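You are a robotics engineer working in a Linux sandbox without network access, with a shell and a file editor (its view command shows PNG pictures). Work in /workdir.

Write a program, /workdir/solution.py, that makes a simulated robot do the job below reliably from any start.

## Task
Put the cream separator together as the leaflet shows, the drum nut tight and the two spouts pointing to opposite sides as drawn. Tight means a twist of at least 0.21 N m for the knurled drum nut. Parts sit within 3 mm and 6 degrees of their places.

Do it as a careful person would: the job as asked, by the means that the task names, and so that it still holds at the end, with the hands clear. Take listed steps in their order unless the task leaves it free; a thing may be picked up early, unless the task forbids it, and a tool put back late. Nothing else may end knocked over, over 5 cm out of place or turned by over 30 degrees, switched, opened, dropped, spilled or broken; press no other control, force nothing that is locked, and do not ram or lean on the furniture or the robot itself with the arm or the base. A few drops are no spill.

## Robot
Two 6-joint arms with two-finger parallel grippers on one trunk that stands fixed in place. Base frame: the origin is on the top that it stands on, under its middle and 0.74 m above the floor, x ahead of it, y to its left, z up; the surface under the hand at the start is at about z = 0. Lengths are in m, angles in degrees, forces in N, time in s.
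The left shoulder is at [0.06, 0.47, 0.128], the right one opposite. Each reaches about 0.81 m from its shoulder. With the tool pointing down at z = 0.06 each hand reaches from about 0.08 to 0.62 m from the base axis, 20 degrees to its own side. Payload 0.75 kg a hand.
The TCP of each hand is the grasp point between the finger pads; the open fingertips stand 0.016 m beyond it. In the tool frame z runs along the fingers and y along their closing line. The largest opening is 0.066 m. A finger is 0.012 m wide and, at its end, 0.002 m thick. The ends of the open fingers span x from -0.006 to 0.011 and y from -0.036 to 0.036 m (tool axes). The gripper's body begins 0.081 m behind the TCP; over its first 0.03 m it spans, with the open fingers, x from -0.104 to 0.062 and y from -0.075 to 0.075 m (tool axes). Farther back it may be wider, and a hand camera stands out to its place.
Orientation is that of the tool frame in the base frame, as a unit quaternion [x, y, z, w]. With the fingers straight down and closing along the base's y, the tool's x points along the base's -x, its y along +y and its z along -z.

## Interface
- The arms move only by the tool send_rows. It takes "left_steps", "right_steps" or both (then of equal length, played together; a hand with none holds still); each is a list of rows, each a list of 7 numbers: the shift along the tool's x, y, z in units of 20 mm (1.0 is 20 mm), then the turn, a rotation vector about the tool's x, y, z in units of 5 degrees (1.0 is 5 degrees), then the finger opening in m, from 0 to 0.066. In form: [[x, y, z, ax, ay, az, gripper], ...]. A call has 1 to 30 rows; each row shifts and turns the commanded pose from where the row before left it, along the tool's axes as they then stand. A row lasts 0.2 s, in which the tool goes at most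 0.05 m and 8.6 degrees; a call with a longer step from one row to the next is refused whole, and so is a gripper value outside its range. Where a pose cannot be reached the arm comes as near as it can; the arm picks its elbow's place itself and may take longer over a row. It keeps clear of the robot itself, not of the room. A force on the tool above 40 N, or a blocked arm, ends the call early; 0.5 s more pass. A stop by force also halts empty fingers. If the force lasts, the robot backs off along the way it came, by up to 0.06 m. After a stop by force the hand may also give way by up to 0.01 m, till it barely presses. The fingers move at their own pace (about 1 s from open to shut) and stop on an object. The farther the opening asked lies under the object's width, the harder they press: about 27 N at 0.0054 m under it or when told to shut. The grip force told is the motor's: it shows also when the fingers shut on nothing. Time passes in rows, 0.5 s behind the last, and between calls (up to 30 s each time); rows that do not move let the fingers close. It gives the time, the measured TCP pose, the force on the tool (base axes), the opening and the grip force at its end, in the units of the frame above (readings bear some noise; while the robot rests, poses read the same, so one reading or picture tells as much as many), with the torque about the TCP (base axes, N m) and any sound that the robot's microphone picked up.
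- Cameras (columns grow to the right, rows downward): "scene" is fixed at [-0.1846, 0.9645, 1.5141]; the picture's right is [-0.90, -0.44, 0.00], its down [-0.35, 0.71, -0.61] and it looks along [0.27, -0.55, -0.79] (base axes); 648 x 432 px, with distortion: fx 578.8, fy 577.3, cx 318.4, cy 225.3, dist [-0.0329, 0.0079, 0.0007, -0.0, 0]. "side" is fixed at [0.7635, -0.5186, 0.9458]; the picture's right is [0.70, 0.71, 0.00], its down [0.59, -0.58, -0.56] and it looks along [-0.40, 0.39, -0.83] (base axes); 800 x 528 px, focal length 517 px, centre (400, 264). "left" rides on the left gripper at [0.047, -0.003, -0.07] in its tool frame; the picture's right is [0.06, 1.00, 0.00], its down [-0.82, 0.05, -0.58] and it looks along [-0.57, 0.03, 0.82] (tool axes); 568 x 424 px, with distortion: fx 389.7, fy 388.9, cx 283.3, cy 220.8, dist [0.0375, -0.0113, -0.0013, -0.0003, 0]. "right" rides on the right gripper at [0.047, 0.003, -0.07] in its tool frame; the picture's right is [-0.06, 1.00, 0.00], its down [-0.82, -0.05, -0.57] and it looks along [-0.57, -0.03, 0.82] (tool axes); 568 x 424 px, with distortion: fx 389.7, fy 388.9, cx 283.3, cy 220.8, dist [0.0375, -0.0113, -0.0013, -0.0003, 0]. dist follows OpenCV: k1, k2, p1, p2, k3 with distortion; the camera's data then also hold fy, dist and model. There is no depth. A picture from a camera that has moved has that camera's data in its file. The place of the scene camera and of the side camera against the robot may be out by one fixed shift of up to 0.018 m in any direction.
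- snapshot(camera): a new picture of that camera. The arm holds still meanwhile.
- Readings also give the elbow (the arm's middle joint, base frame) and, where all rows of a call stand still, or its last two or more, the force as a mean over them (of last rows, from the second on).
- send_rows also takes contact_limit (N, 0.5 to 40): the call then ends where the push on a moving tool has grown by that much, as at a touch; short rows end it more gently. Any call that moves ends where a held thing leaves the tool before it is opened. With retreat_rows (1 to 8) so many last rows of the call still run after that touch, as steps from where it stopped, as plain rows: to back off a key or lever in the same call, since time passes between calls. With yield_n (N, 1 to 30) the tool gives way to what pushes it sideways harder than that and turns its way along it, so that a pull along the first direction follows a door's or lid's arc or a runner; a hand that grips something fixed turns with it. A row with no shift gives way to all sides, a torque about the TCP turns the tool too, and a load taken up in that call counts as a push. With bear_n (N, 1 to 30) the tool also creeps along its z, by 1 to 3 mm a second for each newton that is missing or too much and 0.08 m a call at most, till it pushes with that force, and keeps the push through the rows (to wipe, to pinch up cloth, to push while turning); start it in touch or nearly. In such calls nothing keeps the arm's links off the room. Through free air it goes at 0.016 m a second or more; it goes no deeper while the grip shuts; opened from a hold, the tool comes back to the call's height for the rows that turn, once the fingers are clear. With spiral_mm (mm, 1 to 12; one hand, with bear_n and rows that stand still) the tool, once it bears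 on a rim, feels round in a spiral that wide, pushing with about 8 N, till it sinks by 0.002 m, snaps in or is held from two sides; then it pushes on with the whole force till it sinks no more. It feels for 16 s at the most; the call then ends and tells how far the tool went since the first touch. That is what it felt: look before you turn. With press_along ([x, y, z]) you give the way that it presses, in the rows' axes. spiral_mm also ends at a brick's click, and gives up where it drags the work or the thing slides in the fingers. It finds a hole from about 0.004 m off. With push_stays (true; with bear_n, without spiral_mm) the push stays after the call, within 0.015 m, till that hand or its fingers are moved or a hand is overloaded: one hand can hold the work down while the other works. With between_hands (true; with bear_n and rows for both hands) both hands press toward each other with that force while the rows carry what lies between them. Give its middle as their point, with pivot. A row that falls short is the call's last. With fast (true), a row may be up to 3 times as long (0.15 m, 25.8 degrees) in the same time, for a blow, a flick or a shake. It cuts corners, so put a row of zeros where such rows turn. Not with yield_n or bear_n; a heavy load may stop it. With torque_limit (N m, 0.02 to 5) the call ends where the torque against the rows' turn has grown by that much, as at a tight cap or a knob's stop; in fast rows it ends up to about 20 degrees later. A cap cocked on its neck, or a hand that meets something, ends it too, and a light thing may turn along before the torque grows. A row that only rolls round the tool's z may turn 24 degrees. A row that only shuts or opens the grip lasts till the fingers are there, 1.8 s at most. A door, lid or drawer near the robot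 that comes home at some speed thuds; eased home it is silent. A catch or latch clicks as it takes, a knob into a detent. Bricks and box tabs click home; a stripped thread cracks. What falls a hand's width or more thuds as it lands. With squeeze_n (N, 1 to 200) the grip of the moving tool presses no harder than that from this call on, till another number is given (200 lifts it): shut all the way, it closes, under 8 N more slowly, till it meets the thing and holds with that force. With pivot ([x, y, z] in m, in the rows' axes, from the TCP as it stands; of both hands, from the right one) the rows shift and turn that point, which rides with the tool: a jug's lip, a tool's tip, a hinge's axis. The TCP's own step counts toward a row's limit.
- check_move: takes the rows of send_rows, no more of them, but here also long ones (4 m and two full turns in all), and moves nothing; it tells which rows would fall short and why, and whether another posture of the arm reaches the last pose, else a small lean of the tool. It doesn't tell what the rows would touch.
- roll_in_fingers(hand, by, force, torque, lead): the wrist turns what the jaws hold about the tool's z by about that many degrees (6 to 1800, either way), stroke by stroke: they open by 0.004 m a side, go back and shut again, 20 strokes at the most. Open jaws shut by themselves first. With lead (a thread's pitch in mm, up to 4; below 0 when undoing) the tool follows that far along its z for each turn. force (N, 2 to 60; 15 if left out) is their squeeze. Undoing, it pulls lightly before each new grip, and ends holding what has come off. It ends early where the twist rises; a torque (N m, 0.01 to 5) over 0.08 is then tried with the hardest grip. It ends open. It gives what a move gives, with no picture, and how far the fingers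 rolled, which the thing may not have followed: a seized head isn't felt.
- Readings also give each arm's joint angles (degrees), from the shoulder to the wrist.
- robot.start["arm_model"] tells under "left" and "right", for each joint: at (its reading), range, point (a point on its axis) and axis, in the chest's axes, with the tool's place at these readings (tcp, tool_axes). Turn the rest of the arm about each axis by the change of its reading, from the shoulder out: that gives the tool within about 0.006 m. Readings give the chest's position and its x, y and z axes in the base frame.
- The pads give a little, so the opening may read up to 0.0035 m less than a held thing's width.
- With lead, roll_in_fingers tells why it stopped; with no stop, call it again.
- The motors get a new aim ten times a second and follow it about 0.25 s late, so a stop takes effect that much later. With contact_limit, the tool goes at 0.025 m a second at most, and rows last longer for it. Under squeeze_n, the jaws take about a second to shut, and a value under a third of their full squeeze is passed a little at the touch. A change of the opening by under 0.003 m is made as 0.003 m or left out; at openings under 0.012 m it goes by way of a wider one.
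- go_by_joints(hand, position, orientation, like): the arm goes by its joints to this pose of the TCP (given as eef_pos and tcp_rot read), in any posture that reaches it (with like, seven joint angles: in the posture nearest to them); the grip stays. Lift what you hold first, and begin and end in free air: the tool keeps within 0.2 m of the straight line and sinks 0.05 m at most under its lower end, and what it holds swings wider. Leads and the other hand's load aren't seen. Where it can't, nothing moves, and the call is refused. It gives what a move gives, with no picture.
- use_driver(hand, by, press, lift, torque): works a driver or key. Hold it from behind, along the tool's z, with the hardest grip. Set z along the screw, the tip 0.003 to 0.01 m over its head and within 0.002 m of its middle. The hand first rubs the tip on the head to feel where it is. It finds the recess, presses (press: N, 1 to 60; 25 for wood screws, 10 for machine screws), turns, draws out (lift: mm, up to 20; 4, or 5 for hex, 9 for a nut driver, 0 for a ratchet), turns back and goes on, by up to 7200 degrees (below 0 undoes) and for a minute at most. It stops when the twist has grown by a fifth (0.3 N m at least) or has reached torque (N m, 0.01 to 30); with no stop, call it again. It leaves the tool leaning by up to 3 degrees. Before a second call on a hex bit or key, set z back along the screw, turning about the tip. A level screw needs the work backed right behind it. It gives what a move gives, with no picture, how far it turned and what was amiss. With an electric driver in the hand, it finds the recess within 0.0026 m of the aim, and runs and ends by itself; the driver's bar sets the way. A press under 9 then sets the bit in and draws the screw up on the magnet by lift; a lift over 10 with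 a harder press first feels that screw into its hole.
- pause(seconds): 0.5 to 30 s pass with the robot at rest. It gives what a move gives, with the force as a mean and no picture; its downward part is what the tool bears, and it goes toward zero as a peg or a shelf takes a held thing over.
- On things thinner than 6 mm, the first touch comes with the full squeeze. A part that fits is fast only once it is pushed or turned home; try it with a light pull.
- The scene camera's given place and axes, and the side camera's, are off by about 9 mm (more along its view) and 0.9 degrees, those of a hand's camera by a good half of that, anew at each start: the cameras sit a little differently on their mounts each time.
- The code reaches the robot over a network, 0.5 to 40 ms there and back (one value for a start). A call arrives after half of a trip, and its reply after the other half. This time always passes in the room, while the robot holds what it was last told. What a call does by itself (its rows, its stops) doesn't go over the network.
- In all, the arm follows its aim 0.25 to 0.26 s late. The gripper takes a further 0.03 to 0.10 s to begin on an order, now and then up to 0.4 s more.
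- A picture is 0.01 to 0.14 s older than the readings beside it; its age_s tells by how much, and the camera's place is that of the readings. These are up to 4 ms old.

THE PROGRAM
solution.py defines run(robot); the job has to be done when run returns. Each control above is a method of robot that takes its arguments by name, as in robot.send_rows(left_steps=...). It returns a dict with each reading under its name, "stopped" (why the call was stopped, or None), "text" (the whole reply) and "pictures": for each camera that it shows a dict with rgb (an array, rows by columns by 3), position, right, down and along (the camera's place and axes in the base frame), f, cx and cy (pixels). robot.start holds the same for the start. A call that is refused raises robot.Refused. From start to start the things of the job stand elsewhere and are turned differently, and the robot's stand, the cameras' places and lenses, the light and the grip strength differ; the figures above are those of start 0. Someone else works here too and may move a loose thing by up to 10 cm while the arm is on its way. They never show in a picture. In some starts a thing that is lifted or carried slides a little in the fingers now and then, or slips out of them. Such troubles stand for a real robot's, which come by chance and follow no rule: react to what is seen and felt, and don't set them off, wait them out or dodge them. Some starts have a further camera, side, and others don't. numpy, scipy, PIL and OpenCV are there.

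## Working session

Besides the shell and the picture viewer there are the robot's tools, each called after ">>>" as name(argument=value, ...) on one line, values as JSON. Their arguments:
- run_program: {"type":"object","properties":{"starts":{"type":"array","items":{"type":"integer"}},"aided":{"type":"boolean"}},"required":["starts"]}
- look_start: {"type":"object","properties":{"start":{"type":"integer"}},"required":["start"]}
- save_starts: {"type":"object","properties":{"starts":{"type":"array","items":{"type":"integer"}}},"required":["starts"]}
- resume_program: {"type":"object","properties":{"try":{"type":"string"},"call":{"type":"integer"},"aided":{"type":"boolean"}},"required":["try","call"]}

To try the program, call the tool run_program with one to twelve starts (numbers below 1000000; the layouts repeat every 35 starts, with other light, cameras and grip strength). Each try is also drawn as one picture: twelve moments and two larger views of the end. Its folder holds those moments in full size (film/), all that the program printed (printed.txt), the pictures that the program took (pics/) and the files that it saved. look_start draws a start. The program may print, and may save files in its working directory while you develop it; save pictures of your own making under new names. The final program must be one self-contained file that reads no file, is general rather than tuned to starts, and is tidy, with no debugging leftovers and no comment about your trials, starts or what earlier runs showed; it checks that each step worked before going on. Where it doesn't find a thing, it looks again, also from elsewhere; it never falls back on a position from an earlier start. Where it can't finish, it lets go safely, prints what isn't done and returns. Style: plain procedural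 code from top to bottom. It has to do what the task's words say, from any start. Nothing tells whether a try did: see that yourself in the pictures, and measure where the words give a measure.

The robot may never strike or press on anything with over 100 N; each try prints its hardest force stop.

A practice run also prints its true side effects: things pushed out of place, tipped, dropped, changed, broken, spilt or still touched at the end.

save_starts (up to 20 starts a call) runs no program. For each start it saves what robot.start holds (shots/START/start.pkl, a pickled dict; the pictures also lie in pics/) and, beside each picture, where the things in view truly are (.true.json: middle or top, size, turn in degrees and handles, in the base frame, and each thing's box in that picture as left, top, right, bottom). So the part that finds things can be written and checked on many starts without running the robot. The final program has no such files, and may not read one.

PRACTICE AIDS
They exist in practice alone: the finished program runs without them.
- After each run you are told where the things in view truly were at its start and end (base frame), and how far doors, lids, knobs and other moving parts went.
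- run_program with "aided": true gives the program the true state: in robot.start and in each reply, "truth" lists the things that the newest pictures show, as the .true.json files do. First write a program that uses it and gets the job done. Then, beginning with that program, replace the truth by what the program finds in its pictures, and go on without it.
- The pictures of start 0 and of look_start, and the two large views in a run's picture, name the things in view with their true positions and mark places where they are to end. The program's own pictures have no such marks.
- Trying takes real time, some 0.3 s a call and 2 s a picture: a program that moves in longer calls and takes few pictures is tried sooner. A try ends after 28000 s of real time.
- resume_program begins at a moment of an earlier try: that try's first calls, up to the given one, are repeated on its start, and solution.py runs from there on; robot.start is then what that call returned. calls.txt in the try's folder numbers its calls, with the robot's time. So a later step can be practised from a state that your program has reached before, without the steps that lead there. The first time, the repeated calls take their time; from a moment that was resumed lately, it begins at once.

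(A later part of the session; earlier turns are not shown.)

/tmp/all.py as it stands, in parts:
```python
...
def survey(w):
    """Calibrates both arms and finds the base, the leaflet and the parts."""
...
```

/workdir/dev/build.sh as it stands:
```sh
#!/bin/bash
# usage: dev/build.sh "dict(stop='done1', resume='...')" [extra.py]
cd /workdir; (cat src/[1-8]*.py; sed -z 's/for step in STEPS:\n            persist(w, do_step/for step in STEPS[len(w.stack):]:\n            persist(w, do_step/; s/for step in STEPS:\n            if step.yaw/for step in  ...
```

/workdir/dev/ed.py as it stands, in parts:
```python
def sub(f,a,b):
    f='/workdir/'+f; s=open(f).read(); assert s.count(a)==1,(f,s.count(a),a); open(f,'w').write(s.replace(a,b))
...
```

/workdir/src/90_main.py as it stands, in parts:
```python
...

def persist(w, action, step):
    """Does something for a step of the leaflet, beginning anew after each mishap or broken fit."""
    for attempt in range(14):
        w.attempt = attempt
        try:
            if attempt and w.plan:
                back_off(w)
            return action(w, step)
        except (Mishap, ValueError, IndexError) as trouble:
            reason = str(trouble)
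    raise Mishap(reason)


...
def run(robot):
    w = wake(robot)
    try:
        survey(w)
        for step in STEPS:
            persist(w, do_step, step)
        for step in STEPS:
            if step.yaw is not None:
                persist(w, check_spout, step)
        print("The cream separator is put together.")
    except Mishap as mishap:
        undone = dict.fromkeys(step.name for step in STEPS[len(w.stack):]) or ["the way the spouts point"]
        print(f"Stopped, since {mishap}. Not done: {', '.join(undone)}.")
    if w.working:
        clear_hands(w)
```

```bash
cd /workdir; cat src/*.py > /tmp/all.py; awk 'length>120{print FILENAME": "FNR": "length}' src/*.py; python - <<'EOF'
import ast,re,collections
s=open('/tmp/all.py').read()
t=ast.parse(s)
names=[n.name for n in t.body if isinstance(n,(ast.FunctionDef,ast.ClassDef))]
for n in t.body:
    if isinstance(n,ast.Assign):
        for tt in n.targets:
            for x in ast.walk(tt):
                if isinstance(x,ast.Name): names.append(x.id)
c=collections.Counter(x.id for x in ast.walk(t) if isinstance(x,ast.Name) and isinstance(x.ctx,ast.Load))
print('unused',[n for n in names if c[n]==0])
print('dups',[n for n,k in collections.Counter(names).items() if k>1])
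# unused args / locals
for f in ast.walk(t):
    if isinstance(f,ast.FunctionDef):
        loads={x.id for x in ast.walk(f) if isinstance(x,ast.Name) and isinstance(x.ctx,ast.Load)}
        stores={x.id for x in ast.walk(f) if isinstance(x,ast.Name) and isinstance(x.ctx,ast.Store)}|{a.arg for a in f.args.args}
        u=[x for x in stores-loads if x!='_']
        if u and f.name!='part': print(f.name,u)
# attributes set but never read
sets=set(); reads=set()
for x in ast.walk(t):
    if isinstance(x,ast.Attribute): (sets if isinstance(x.ctx,ast.Store) else reads).add(x.attr)
    if isinstance(x,ast.Call) and getattr(x.func,'id','')=='Record': sets|={k.arg for k in x.keywords if k.arg}
print('unread attrs',sets-reads)
EOF
python -m pyflakes /tmp/all.py 2>&1 | head; sed -n 1,140p dev/harness.py
```

```text
unused ['run']
dups []
unread attrs set()
python3.13: No module named pyflakes


# ===== practice harness (not part of the final program) =====
import pickle as _pickle, time as _time, traceback as _tb, os as _os, json as _json
np.set_printoptions(precision=2, suppress=True, linewidth=220)
_CFG = globals().get('_CFG', {})
_CFG.update(_CFG.get('per', {}).get(int(''.join(c for c in _os.environ.get('LAY', _os.getcwd().split('start')[-1]) if c.isdigit()) or -1), {}))
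class _Stop(BaseException): pass
_T0 = _time.time()
class _Logged:
    def __init__(s, robot, n=0):
        s._r = robot; s.start = robot.start; s.Refused = robot.Refused; s.n = n; s.t = robot.start.get('t', 0)
        s.log = [dict(n=n, name='start', args={}, r=s._strip(robot.start))]; s.last = robot.start
    def _strip(s, r):
        r = dict(r); r['pictures'] = {k: {a: b for a, b in v.items() if a != 'rgb'} for k, v in (r.get('pictures') or {}).items()}; return r
    def __getattr__(s, name):
        f = getattr(s._r, name)
        def call(**k):
            if _time.time() - _T0 > _CFG.get('limit', 11500): raise _Stop
            s.n += 1
            try: r = f(**k)
            except Exception as e:
                s.log.append(dict(n=s.n, name=name, args=k, r=None, err=str(e))); _note('REFUSED', name, str(e)[:200]); raise
            s.t = r.get('t', s.t); s.log.append(dict(n=s.n, name=name, args=k, r=s._strip(r)))
            if 't' in r: s.last = r
            head = r.get('text', '').split('t: ')[0].strip()
            if r.get('stopped') or (head and name != 'snapshot'): _note('  reply', name, (head or r['stopped'])[:300])
            for line in r.get('text', '').split('\n'):
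                if 'sound' in line.lower(): _note('  SOUND', line[:200])
            return r
        return call
    def save(s): _pickle.dump(s.log, open('log.pkl', 'wb'))
_R = None; _W = None
def _note(*a):
    open('notes.txt', 'a').write(f'{_R.n if _R else 0} {_R.t if _R else 0:.0f} ' + ' '.join(str(round(float(x), 2)) if isinstance(x, (float, np.floating)) else str(x) for x in a) + '\n')
def _wrap(name, after=None, before=None):
    if name not in globals(): return
    f = globals()[name]
    def g(*a, **k):
        b = before(*a, **k) if before else None
        r = f(*a, **k)
        if after: after(r, b, *a, **k)
        return r
    globals()[name] = g
def _pose(p): return f'{p[:3, 3]} lean {np.array([p[0, 2], p[1, 2]]) / DEG}'
def _overlay(w, view, extra=()):
    im = view.rgb[:, :, ::-1].copy()
    items = [(s.thing.shape, view.pose @ s.pose, f'{s.thing.name} {s.trust:.1f}', (0, 255, 0), s.thing) for s in view.sightings] + list(extra)
    for form, pose, label, col, th in items:
        px = project(view, visible_edges(view, form, pose, present(w, th) if th is not None else ())[0])
        for u in (px + .5).astype(int): im[u[1], u[0]] = col
        if len(px): u = tuple(px.mean(0).astype(int).tolist()); cv2.putText(im, label, (u[0] - 30, u[1]), 0, .4, (0, 0, 0), 3); cv2.putText(im, label, (u[0] - 30, u[1]), 0, .4, (0, 255, 255), 1)
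    _os.makedirs('ov', exist_ok=True); cv2.imwrite(f'ov/{view.n:04d}.jpg', im, [1, 88])
def _snap(view, b, w, arm):
    view.n, view.width = _R.n, arm.width; _os.makedirs('vw', exist_ok=True); cv2.imwrite(f'vw/{view.n:04d}.png', view.rgb[:, :, ::-1]); _overlay(w, view)
def _study(r, b, w, view, *a):
    _note('  view', view.n, view.arm.hand, 'play', view.play / DEG, ' '.join(f'{s.thing.name}:{s.trust:.2f}' + ('' if s.thing.state != 'seated' else str(((view.pose @ s.pose) - s.thing.pose)[:3, 3].round(1))) for s in view.sightings), 'missed', [t.name for t in present(w) if t.misses])
    _overlay(w, view)
def _held(ok, b, w, arm, step, view, *a):
    if not ok: _note('  held NOT SEEN', view.arm.hand); return
    fit = _FIT; view.held = (step.name, invert(view.pose) @ arm.held.pose)
    _note('  held', view.arm.hand, 'q %.2f share %.2f' % (fit.quality, fit.share), 'change', (arm.hold - b)[:3, 3], turn_between(b, arm.hold) / DEG, 'fit-hold', (view.pose @ _SIGHT.pose - arm.held.pose)[:3, 3], 'lean', arm.held.pose[:2, 2] / DEG, 'w', arm.width)
    _overlay(w, view, [(arm.held.shape, arm.held.pose, 'held', (255, 0, 255), arm.held)])
def _settle(r, b, w, arm, pose, point, *a):
    _note('  settle', _R.n - b[0], 'first', b[1], 'end', carry(tool_pose(arm), point) - carry(pose, point), turn_between(pose, tool_pose(arm)) / DEG)
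def _plan(p, b, w, thing, options):
    _note('PLAN', thing.name, thing.state, thing.pose[:3, 3].round(), 'lean', round(lean_of(thing.pose) / DEG), p and (p.arm.hand, 'ASIDE' * p.aside, 'tilt', round(p.tilt / DEG), 'place', round(p.place_yaw / DEG), 'cost', round(float(p.cost), 1)), 'cpu', _time.process_time() - b)
def _save(w, tag):
    d = Record(**{**vars(w), 'robot': None}); keep = [(v, dict(vars(v))) for v in w.views]; forget_pictures(w)
    _os.makedirs('ck', exist_ok=True); _pickle.dump((_R.n, d), open(f'ck/{_R.n:04d}_{tag}.pkl'.replace(' ', ''), 'wb'))
    for v, k in keep: vars(v).update(k)
    _note('CHECKPOINT', tag, 'cpu', round(_time.process_time()), _time.strftime('%H:%M:%S'), 'MB', __import__('resource').getrusage(0).ru_maxrss // 1024); _R.save()
    if tag == _CFG.get('stop'): raise _Stop
def _surveyed(r, b, w):
    _note('SURVEY', len(w.views), 'missing', missing(w), '|'.join(f'{t.name} {t.pose[:2, 3].round()} h{t.hits:.1f}' + (f' yaw {yaw_of(t.pose) / DEG:.0f}' if t.turned else '') for t in present(w)), 'leaflet', w.fixtures[-1].pose[:2, 3].round(), round(np.arctan2(-w.fixtures[-1].pose[0, 1], w.fixtures[-1].pose[1, 1]) / DEG))
    _save(w, 'survey')
def _seat(s, b, w, arm, step, thing, *a):
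    _note('SEAT', step.name, bool(s) and round(_FIT.quality, 2), step.seat, _pose(moved(thing.pose, -w.base.pose[:3, 3])), 'mate', (mate_of(w, step).pose - w.base.pose)[:2, 3]); _overlay(w, w.views[-1], [(thing.shape, thing.pose, '', (255, 0, 255), thing)])
_wrap('snapshot', _snap); _wrap('study', _study); _wrap('survey', _surveyed); _wrap('look_at_seat', _seat); _wrap('push_to_middle', lambda *a: _note('  pushed'))
def _made(s, b, view, thing, fit):
    global _FIT, _SIGHT
    if thing.state in ('held', 'loose'): _FIT, _SIGHT = fit, s
_wrap('make_sighting', _made)
_wrap('turn_nut', lambda r, b, w, arm, step, h, n: _note('  NUT', h, n, 'twist', r))
_wrap('point_spout', lambda r, b, w, step, t: _note('  POINTED', step.name, yaw_of(t.pose) / DEG))
_wrap('clear_way', lambda r, b, *a: _time.process_time() - b > 1.5 and _note('  slow way', r and len(r), _time.process_time() - b), lambda *a: _time.process_time())
_wrap('put_down', lambda r, b, w, arm: _note('  PUT DOWN', b.name, b.state, b.pose[:3, 3].round(), 'lean', round(lean_of(b.pose) / DEG)), lambda w, arm: arm.held)
_wrap('fallen_fits', lambda r, b, w, v, name, *a: _note('  FALLEN?', name, v.n, len(r), *[f'{f.pose[:3, 3].round()} {f.pose[:3, 2]} q{f.quality:.2f}' for f in r[:1]], 'cpu', _time.process_time() - b), lambda *a: _time.process_time())
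def _fallen(r, b, w, v, name):
    t = w.things[-1]
    if len(w.things) > b and t.state == 'loose': _note('  FALLEN', name, _pose(t.pose), 'axis', t.pose[:3, 2], 'low', lowest(t.shape, t.pose)); _overlay(w, w.views[-1], [(t.shape, t.pose, 'fallen', (255, 0, 255), t)])
_wrap('sight_fallen', _fallen, lambda w, *a: len(w.things))
_wrap('measure_hold', _held, lambda w, arm, *a: arm.hold.copy())
_wrap('find_yaw', lambda r, b, w, thing, views: _note('  yaw', thing.name, r, b / DEG, '->', yaw_of(thing.pose) / DEG), lambda w, thing, views: yaw_of(thing.pose))
_wrap('press_down', lambda r, b, w, arm, **k: _state(arm, _STEP, f'press {k}') if arm.held and not w.plan.aside else _note('  state press', carry(tool_pose(arm), TIPS)))
def _stepped(w, step, *a):
    global _STEP; _STEP = step
_wrap('settle', _settle, lambda w, arm, pose, point, *a: (_R.n, carry(tool_pose(arm), point) - carry(pose, point)))
_wrap('cheapest_plan', _plan, lambda *a: _time.process_time())
_wrap('set_fingers', lambda r, b, w, arm, *a: _note('  fingers', a, 'width', arm.width, 'force', _R.last[arm.hand + '_grip_force']))
def _state(arm, step, tag):
    p = tool_pose(arm) @ arm.hold
    _note('  state', tag, (p - seat_of(_W, step, 0))[:3, 3], 'yaw', yaw_of(p) / DEG, 'lean', p[:2, 2] / DEG, 'F', _R.last[arm.hand + '_force'], 'M', _R.last[arm.hand + '_moment'], 'w', arm.width)
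_wrap('lower', lambda r, b, w, arm, start, way: _state(arm, _STEP, f'lower {way:.1f}'))
_wrap('centre_on_axis', lambda r, b, w, arm, step, aim: _note('  CENTRED', step.name, _R.n - b[0], 'from', b[1], 'to', _off(w, arm, step), 'F', _R.last[arm.hand + '_force']), lambda w, arm, step, aim: (_R.n, _off(w, arm, step)))
def _off(w, arm, step): return (tool_pose(arm) @ arm.hold - w.base.pose)[:3, 3] - Z * step.seat
_wrap('pick_up', lambda r, b, w, step: _save(w, f'hold{len(w.stack)}'))
_wrap('do_step', lambda r, b, w, *a: _save(w, f'done{len(w.stack)}'), _stepped)
_wrap('bring', lambda r, b, w, *a: _save(w, f'entry{len(w.stack)}'))
def _swung(r, b, w, arm, step, grip, height, start, end):
    want = seat_of(w, step, w.plan.seat_yaw + end, height + PITCH * (end - start) / (360 * DEG)) @ grip
    _note('  swing', round(start / DEG), round(end / DEG), r, 'twist', arm.twist, 'F', _R.last[arm.hand + '_force'], 'M', _R.last[arm.hand + '_moment'], 'w', arm.width, 'lag', turn_between(want, tool_pose(arm)) / DEG, (tool_pose(arm) - want)[:3, 3])
_wrap('swing', _swung)
_wrap('measure_height', lambda r, b, w, arm, step, thing, h: (_note('  height', h, '->', r, _pose(moved(thing.pose, -w.base.pose[:3, 3]))), _overlay(w, w.views[-1], [(thing.shape, thing.pose, '', (255, 0, 255), thing)])))
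_mishap_init = lambda s, *a: (_note('MISHAP', *a), Exception.__init__(s, *a))[1]
Mishap.__init__ = _mishap_init
def _load(robot):
    n, w = _pickle.load(open(_CFG['resume'], 'rb')); w.robot = robot; robot.n = n
    for t in w.things + w.fixtures: t.shape = SHAPES[t.name]; vars(t).setdefault('tried', [])
    w.last_seen = {**dict.fromkeys(SHAPES, frame(MIDDLE)), **{k: v if v.ndim == 2 else frame(v) for k, v in w.last_seen.items()}}; vars(w).setdefault('leaflet', [t for t in w.fixtures if t.name == 'leaflet'][0]); vars(w).setdefault('placed', None)
    for h, a in w.arms.items():
        for k, v in vars(make_arm(h)).items(): vars(a).setdefault(k, v)
    return w
if 'only' in _CFG:
    class _Steps(list):
        def __getitem__(s, k): return [list(s)[i] for i in _CFG['only']][k] if isinstance(k, slice) else list(s)[k]
    STEPS = _Steps(STEPS)
def _woke(w, *a):
    global _W; _W = w
if _CFG.get('resume'): wake = _load; survey = lambda w: None
_wrap('wake', _woke); _wrap('back_off', None, lambda w: _save(w, 'mishap'))
_run = run
def run(robot):
    global _R
    _R = robot = _Logged(robot)
    try: globals().get('experiment', _run)(robot)
    except _Stop: pass
    except Exception: print(_tb.format_exc()[-700:]); _note(_tb.format_exc())
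    finally:
        if _W is not None: _CFG['stop'] = None; _save(_W, 'end')
```

```bash
cd /workdir; cat > /tmp/ed2.py <<'EOF'
import sys; sys.path.insert(0,'dev')
from ed import sub
sub('src/90_main.py', '''def persist(w, action, step):
    """Does something for a step of the leaflet, beginning anew after each mishap or broken fit."""
''', '''def persist(w, action, *arguments):
    """Does something, beginning anew after each mishap, refused call or broken fit."""
''')
sub('src/90_main.py', '''            return action(w, step)
        except (Mishap, ValueError, IndexError) as trouble:
''', '''            return action(w, *arguments)
        except (Mishap, w.robot.Refused, ValueError, IndexError, cv2.error) as trouble:
''')
sub('src/90_main.py', "        survey(w)\n", "        persist(w, survey)\n")
EOF
python /tmp/ed2.py; cat src/90_main.py | sed -n 15,62p; sed -n 1,60p dev/fake.py; dev/build.sh "dict(limit=16500)"; (time timeout 560 python dev/fake.py 18) 2>&1 | tail -30
```

```text
        find_mount(arm, robot.start["pictures"][hand])
    return w


def persist(w, action, *arguments):
    """Does something, beginning anew after each mishap, refused call or broken fit."""
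    for attempt in range(14):
        w.attempt = attempt
        try:
            if attempt and w.plan:
                back_off(w)
            return action(w, *arguments)
        except (Mishap, w.robot.Refused, ValueError, IndexError, cv2.error) as trouble:
            reason = str(trouble)
    raise Mishap(reason)


def check_spout(w, step):
    point_spout(w, step, next(thing for thing in w.stack if thing.name == step.name))


def clear_hands(w):
    """Sets down what a hand still holds and takes the hands aside."""
    arm = w.working
    for action in (lambda: w.plan and back_off(w), lambda: arm.held and put_down(w, arm), lambda: park(w, arm)):
        try:
            action()
        except Mishap as mishap:
            print(f"The {arm.hand} hand may not be clear: {mishap}.")


def run(robot):
    w = wake(robot)
    try:
        persist(w, survey)
        for step in STEPS:
            persist(w, do_step, step)
        for step in STEPS:
            if step.yaw is not None:
                persist(w, check_spout, step)
        print("The cream separator is put together.")
    except Mishap as mishap:
        undone = dict.fromkeys(step.name for step in STEPS[len(w.stack):]) or ["the way the spouts point"]
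        print(f"Stopped, since {mishap}. Not done: {', '.join(undone)}.")
    if w.working:
        clear_hands(w)
"""Offline stand-in for the robot (own renderer, no physics), for testing the program's logic."""
import sys, os, pickle, shutil, json
sys.path.insert(0, '/workdir/dev')
import glob
os.environ['LAY'] = sys.argv[1]
_CFG = eval(os.environ.get('CFG', 'dict()'))
exec(''.join(open(f).read() for f in sorted(glob.glob('/workdir/src/*.py'))) + (open(os.environ['EXTRA']).read() if 'EXTRA' in os.environ else '') + open('/workdir/dev/harness.py').read())
COL = dict(red=(150, 35, 35), white=(225, 225, 225), black=(40, 40, 42), yellow=(200, 165, 40), blue=(50, 110, 190), orange=(235, 115, 35))
def quads(form):
    Q = []; a = np.linspace(0, 2 * np.pi, 41); c = np.c_[np.cos(a), np.sin(a), 0 * a]
    P = form.profile
    for p0, p1 in zip(P, P[1:]):
        L = np.linspace(p0, p1, int(length(p1 - p0) / 12) + 2)
        for (r0, z0), (r1, z1) in zip(L, L[1:]):
            A, B = c * r0 + z0 * Z, c * r1 + z1 * Z; Q.append(np.stack([A[:-1], A[1:], B[1:], B[:-1]], 1))
    return np.concatenate(Q)
def boxq(lo, hi):
    g = grid(*zip(lo, hi)); return g[[[0, 1, 3, 2], [4, 6, 7, 5], [0, 4, 5, 1], [2, 3, 7, 6], [0, 2, 6, 4], [1, 5, 7, 3]]]
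class Fake:
    class Refused(Exception): pass
    def __init__(s, lay, seed=0):
        s.rng = np.random.default_rng(seed); s.t = 0; s.tight = 0; s.held_rows = 0; s.drops = eval(os.environ.get('DROPS', '{}')); s.things = []; s.arms = {}; s.seated = []; s.worst = (99, None)
        for n, x, y, yaw in lay['things']:
            t = make_thing(n, frame([x, y, SHAPES[n].rest], turn(yaw * DEG * Z))); t.q = quads(t.shape); s.things.append(t)
            if 'spout' in n:
                e = np.array(MARKS[n], float); t.q = np.concatenate([t.q, [[e[0][0], e[0][1], e[1][1], e[1][0]], [e[3][0], e[3][1], e[2][1], e[2][0]], [e[2][0], e[2][1], e[0][1], e[0][0]] - 7 * Z]])
            if n == 'seal':
                k = make_thing('seal stand', t.pose @ frame([0, 0, -16])); k.q = np.concatenate([boxq((-36, -40, 0), (36, 40, 6))]); k.low = True; s.things.append(k)
        x, y, yaw = lay['leaflet']; t = make_thing('leaflet', frame([x, y, 0], turn(yaw * DEG * Z) @ LEAFLET_LEAN))
        t.q = np.array([[(0, a, b), (0, a, b + 29), (0, a + 42, b + 29), (0, a + 42, b)] for a in range(-210, 210, 42) for b in range(0, 290, 29)], float); s.things.append(t)
        s.base = s.things[[t.name for t in s.things].index('base')]
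        S = pickle.load(open('/workdir/shots/0/start.pkl', 'rb'))
        for h in HANDS:
            a = make_arm(h); a.read = read_joints(S, h); a.command = chain(h, a.read)[0]; a.offsets = s.rng.normal(0, 1.8, 6) * DEG
            a.pic = {k: v for k, v in S['pictures'][h].items() if k != 'rgb'}; a.told_mount = invert(a.command) @ make_view(S['pictures'][h]).told
            a.mount = moved(a.told_mount, s.rng.normal(0, 3, 3), s.rng.normal(0, .2, 3) * DEG); a.trail = s.rng.normal(0, .08, 6) * DEG * np.ones((2, 1)); s.arms[h] = a
        s.start = s.reply(); s.start['pictures'] = {h: s.picture(h) for h in HANDS}
    def picture(s, h):
        a = s.arms[h]; told = chain(h, a.read)[0] @ a.told_mount; p = dict(a.pic, position=told[:3, 3] / 1000, right=told[:3, 0], down=told[:3, 1], along=told[:3, 2], rgb=np.zeros((424, 568, 3), np.uint8))
        v = make_view(p); v.pose = tool_pose(a) @ a.mount; eye = v.pose[:3, 3]; im = np.full((424 * 3, 568 * 3, 3), 128, np.uint8); Q = []; C = []; D = []
        for t in s.things:
            q = carry(t.pose, t.q); n = unit(np.cross(q[:, 2] - q[:, 0], q[:, 3] - q[:, 1])); ok = (local(v.pose, q)[..., 2].min(1) > 15) & ((n * (eye - q[:, 0])).sum(1) > 0)
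            Q.append(q[ok]); C.append(np.outer(.7 + .28 * n[ok] @ unit(np.array([.3, .2, 1])), COL[t.shape.colour])); D.append(length(q[ok].mean(1) - eye) + 200 * hasattr(t, 'low'))
        Q, C, D = map(np.concatenate, (Q, C, D)); px = project(v, Q); ok = (px.max(1) > 0).all(1) & (px.min(1) < v.size).all(1) & (np.abs(px).max((1, 2)) < 1500)
        px = (((px + .5) * 3 - .5) * 16).round().astype(np.int32)
        for i in np.flatnonzero(ok)[np.argsort(-D[ok])]: cv2.fillConvexPoly(im, px[i], C[i].tolist(), 8, 4)
        v.pose = a.mount; c = finger_corners(a.width)
        for side in (1, -1): cv2.fillPoly(im, [(((project(v, np.vstack([c[0] + [[0, 60, -40], [3, 60, -14], [3, 6.3, -14]], c, c[-1] + [[-9, 2.5, -24], [0, 60, -24]]]) * [1, side, 1]) + .5) * 3 - .5) * 16).round().astype(np.int32)], (30, 30, 30), 8, 4)
        im = cv2.GaussianBlur(cv2.resize(im, (568, 424), interpolation=cv2.INTER_AREA), (0, 0), .6)
        p['rgb'] = np.clip(im + s.rng.normal(0, 1.5, im.shape), 0, 255).astype(np.uint8); return p
    def reply(s, stopped=None):
        r = dict(t=round(s.t, 1), stopped=stopped, text='', pictures={})
        for h, a in s.arms.items():
            p = chain(h, a.read)[0]; j = a.read / DEG * JOINT_SIGNS[h]
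            r.update({h + '_eef_pos': p[:3, 3] / 1000, h + '_tcp_rot': Rotation.from_matrix(p[:3, :3]).as_quat(), h + '_force': [0, 0, 0], h + '_moment': [0, 0, .5 * s.tight], h + '_gripper_width': a.width / 1000, h + '_grip_force': 0, h + '_joint angles': np.r_[j[:2], 0, j[2:]]})
        return r
    def snapshot(s, camera): return dict(pictures={camera: s.picture(camera) if camera != 'scene' else pickle.load(open(f'/workdir/shots/{sys.argv[1]}/start.pkl', 'rb'))['pictures']['scene']})
    def follow(s, a):
        aim = unchain(a.hand, a.command); assert aim is not None and (aim > JOINT_RANGE[0]).all() and (aim < JOINT_RANGE[1]).all(), ('unreachable aim', aim)
        back, forth = trailing(a, aim); q = np.clip(a.read, aim - forth, aim - back); a.read = q + (q != a.read) * s.rng.normal(0, .04, 6) * DEG
The cream separator is put together.
calls 474 t 802.5 cpu 112 steps 20
18 closest (0.0, 443)

real	1m39.729s
user	1m51.412s
sys	0m0.552s
```

```bash
cd /workdir; rm -rf dev/src_030; cp -r src dev/src_030; cat src/*.py > solution.py; python -m py_compile solution.py; grep -n "open(\|pickle\|truth\|import " solution.py; wc -l solution.py; md5sum solution.py; df -h /workdir | tail -1; free -m
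```

```text
7:from types import SimpleNamespace as Record
9:import cv2
10:import numpy as np
11:from scipy.sparse.csgraph import dijkstra
12:from scipy.spatial import cKDTree
13:from scipy.spatial.transform import Rotation
2429 solution.py
1b2da81f3fbf91a84b89d1d0f5f92c18  solution.py
/dev/vda        252G   27G   55G  33% /
               total        used        free      shared  buff/cache   available
Mem:            3984         450        2990          13         839        3534
Swap:              0           0           0
```

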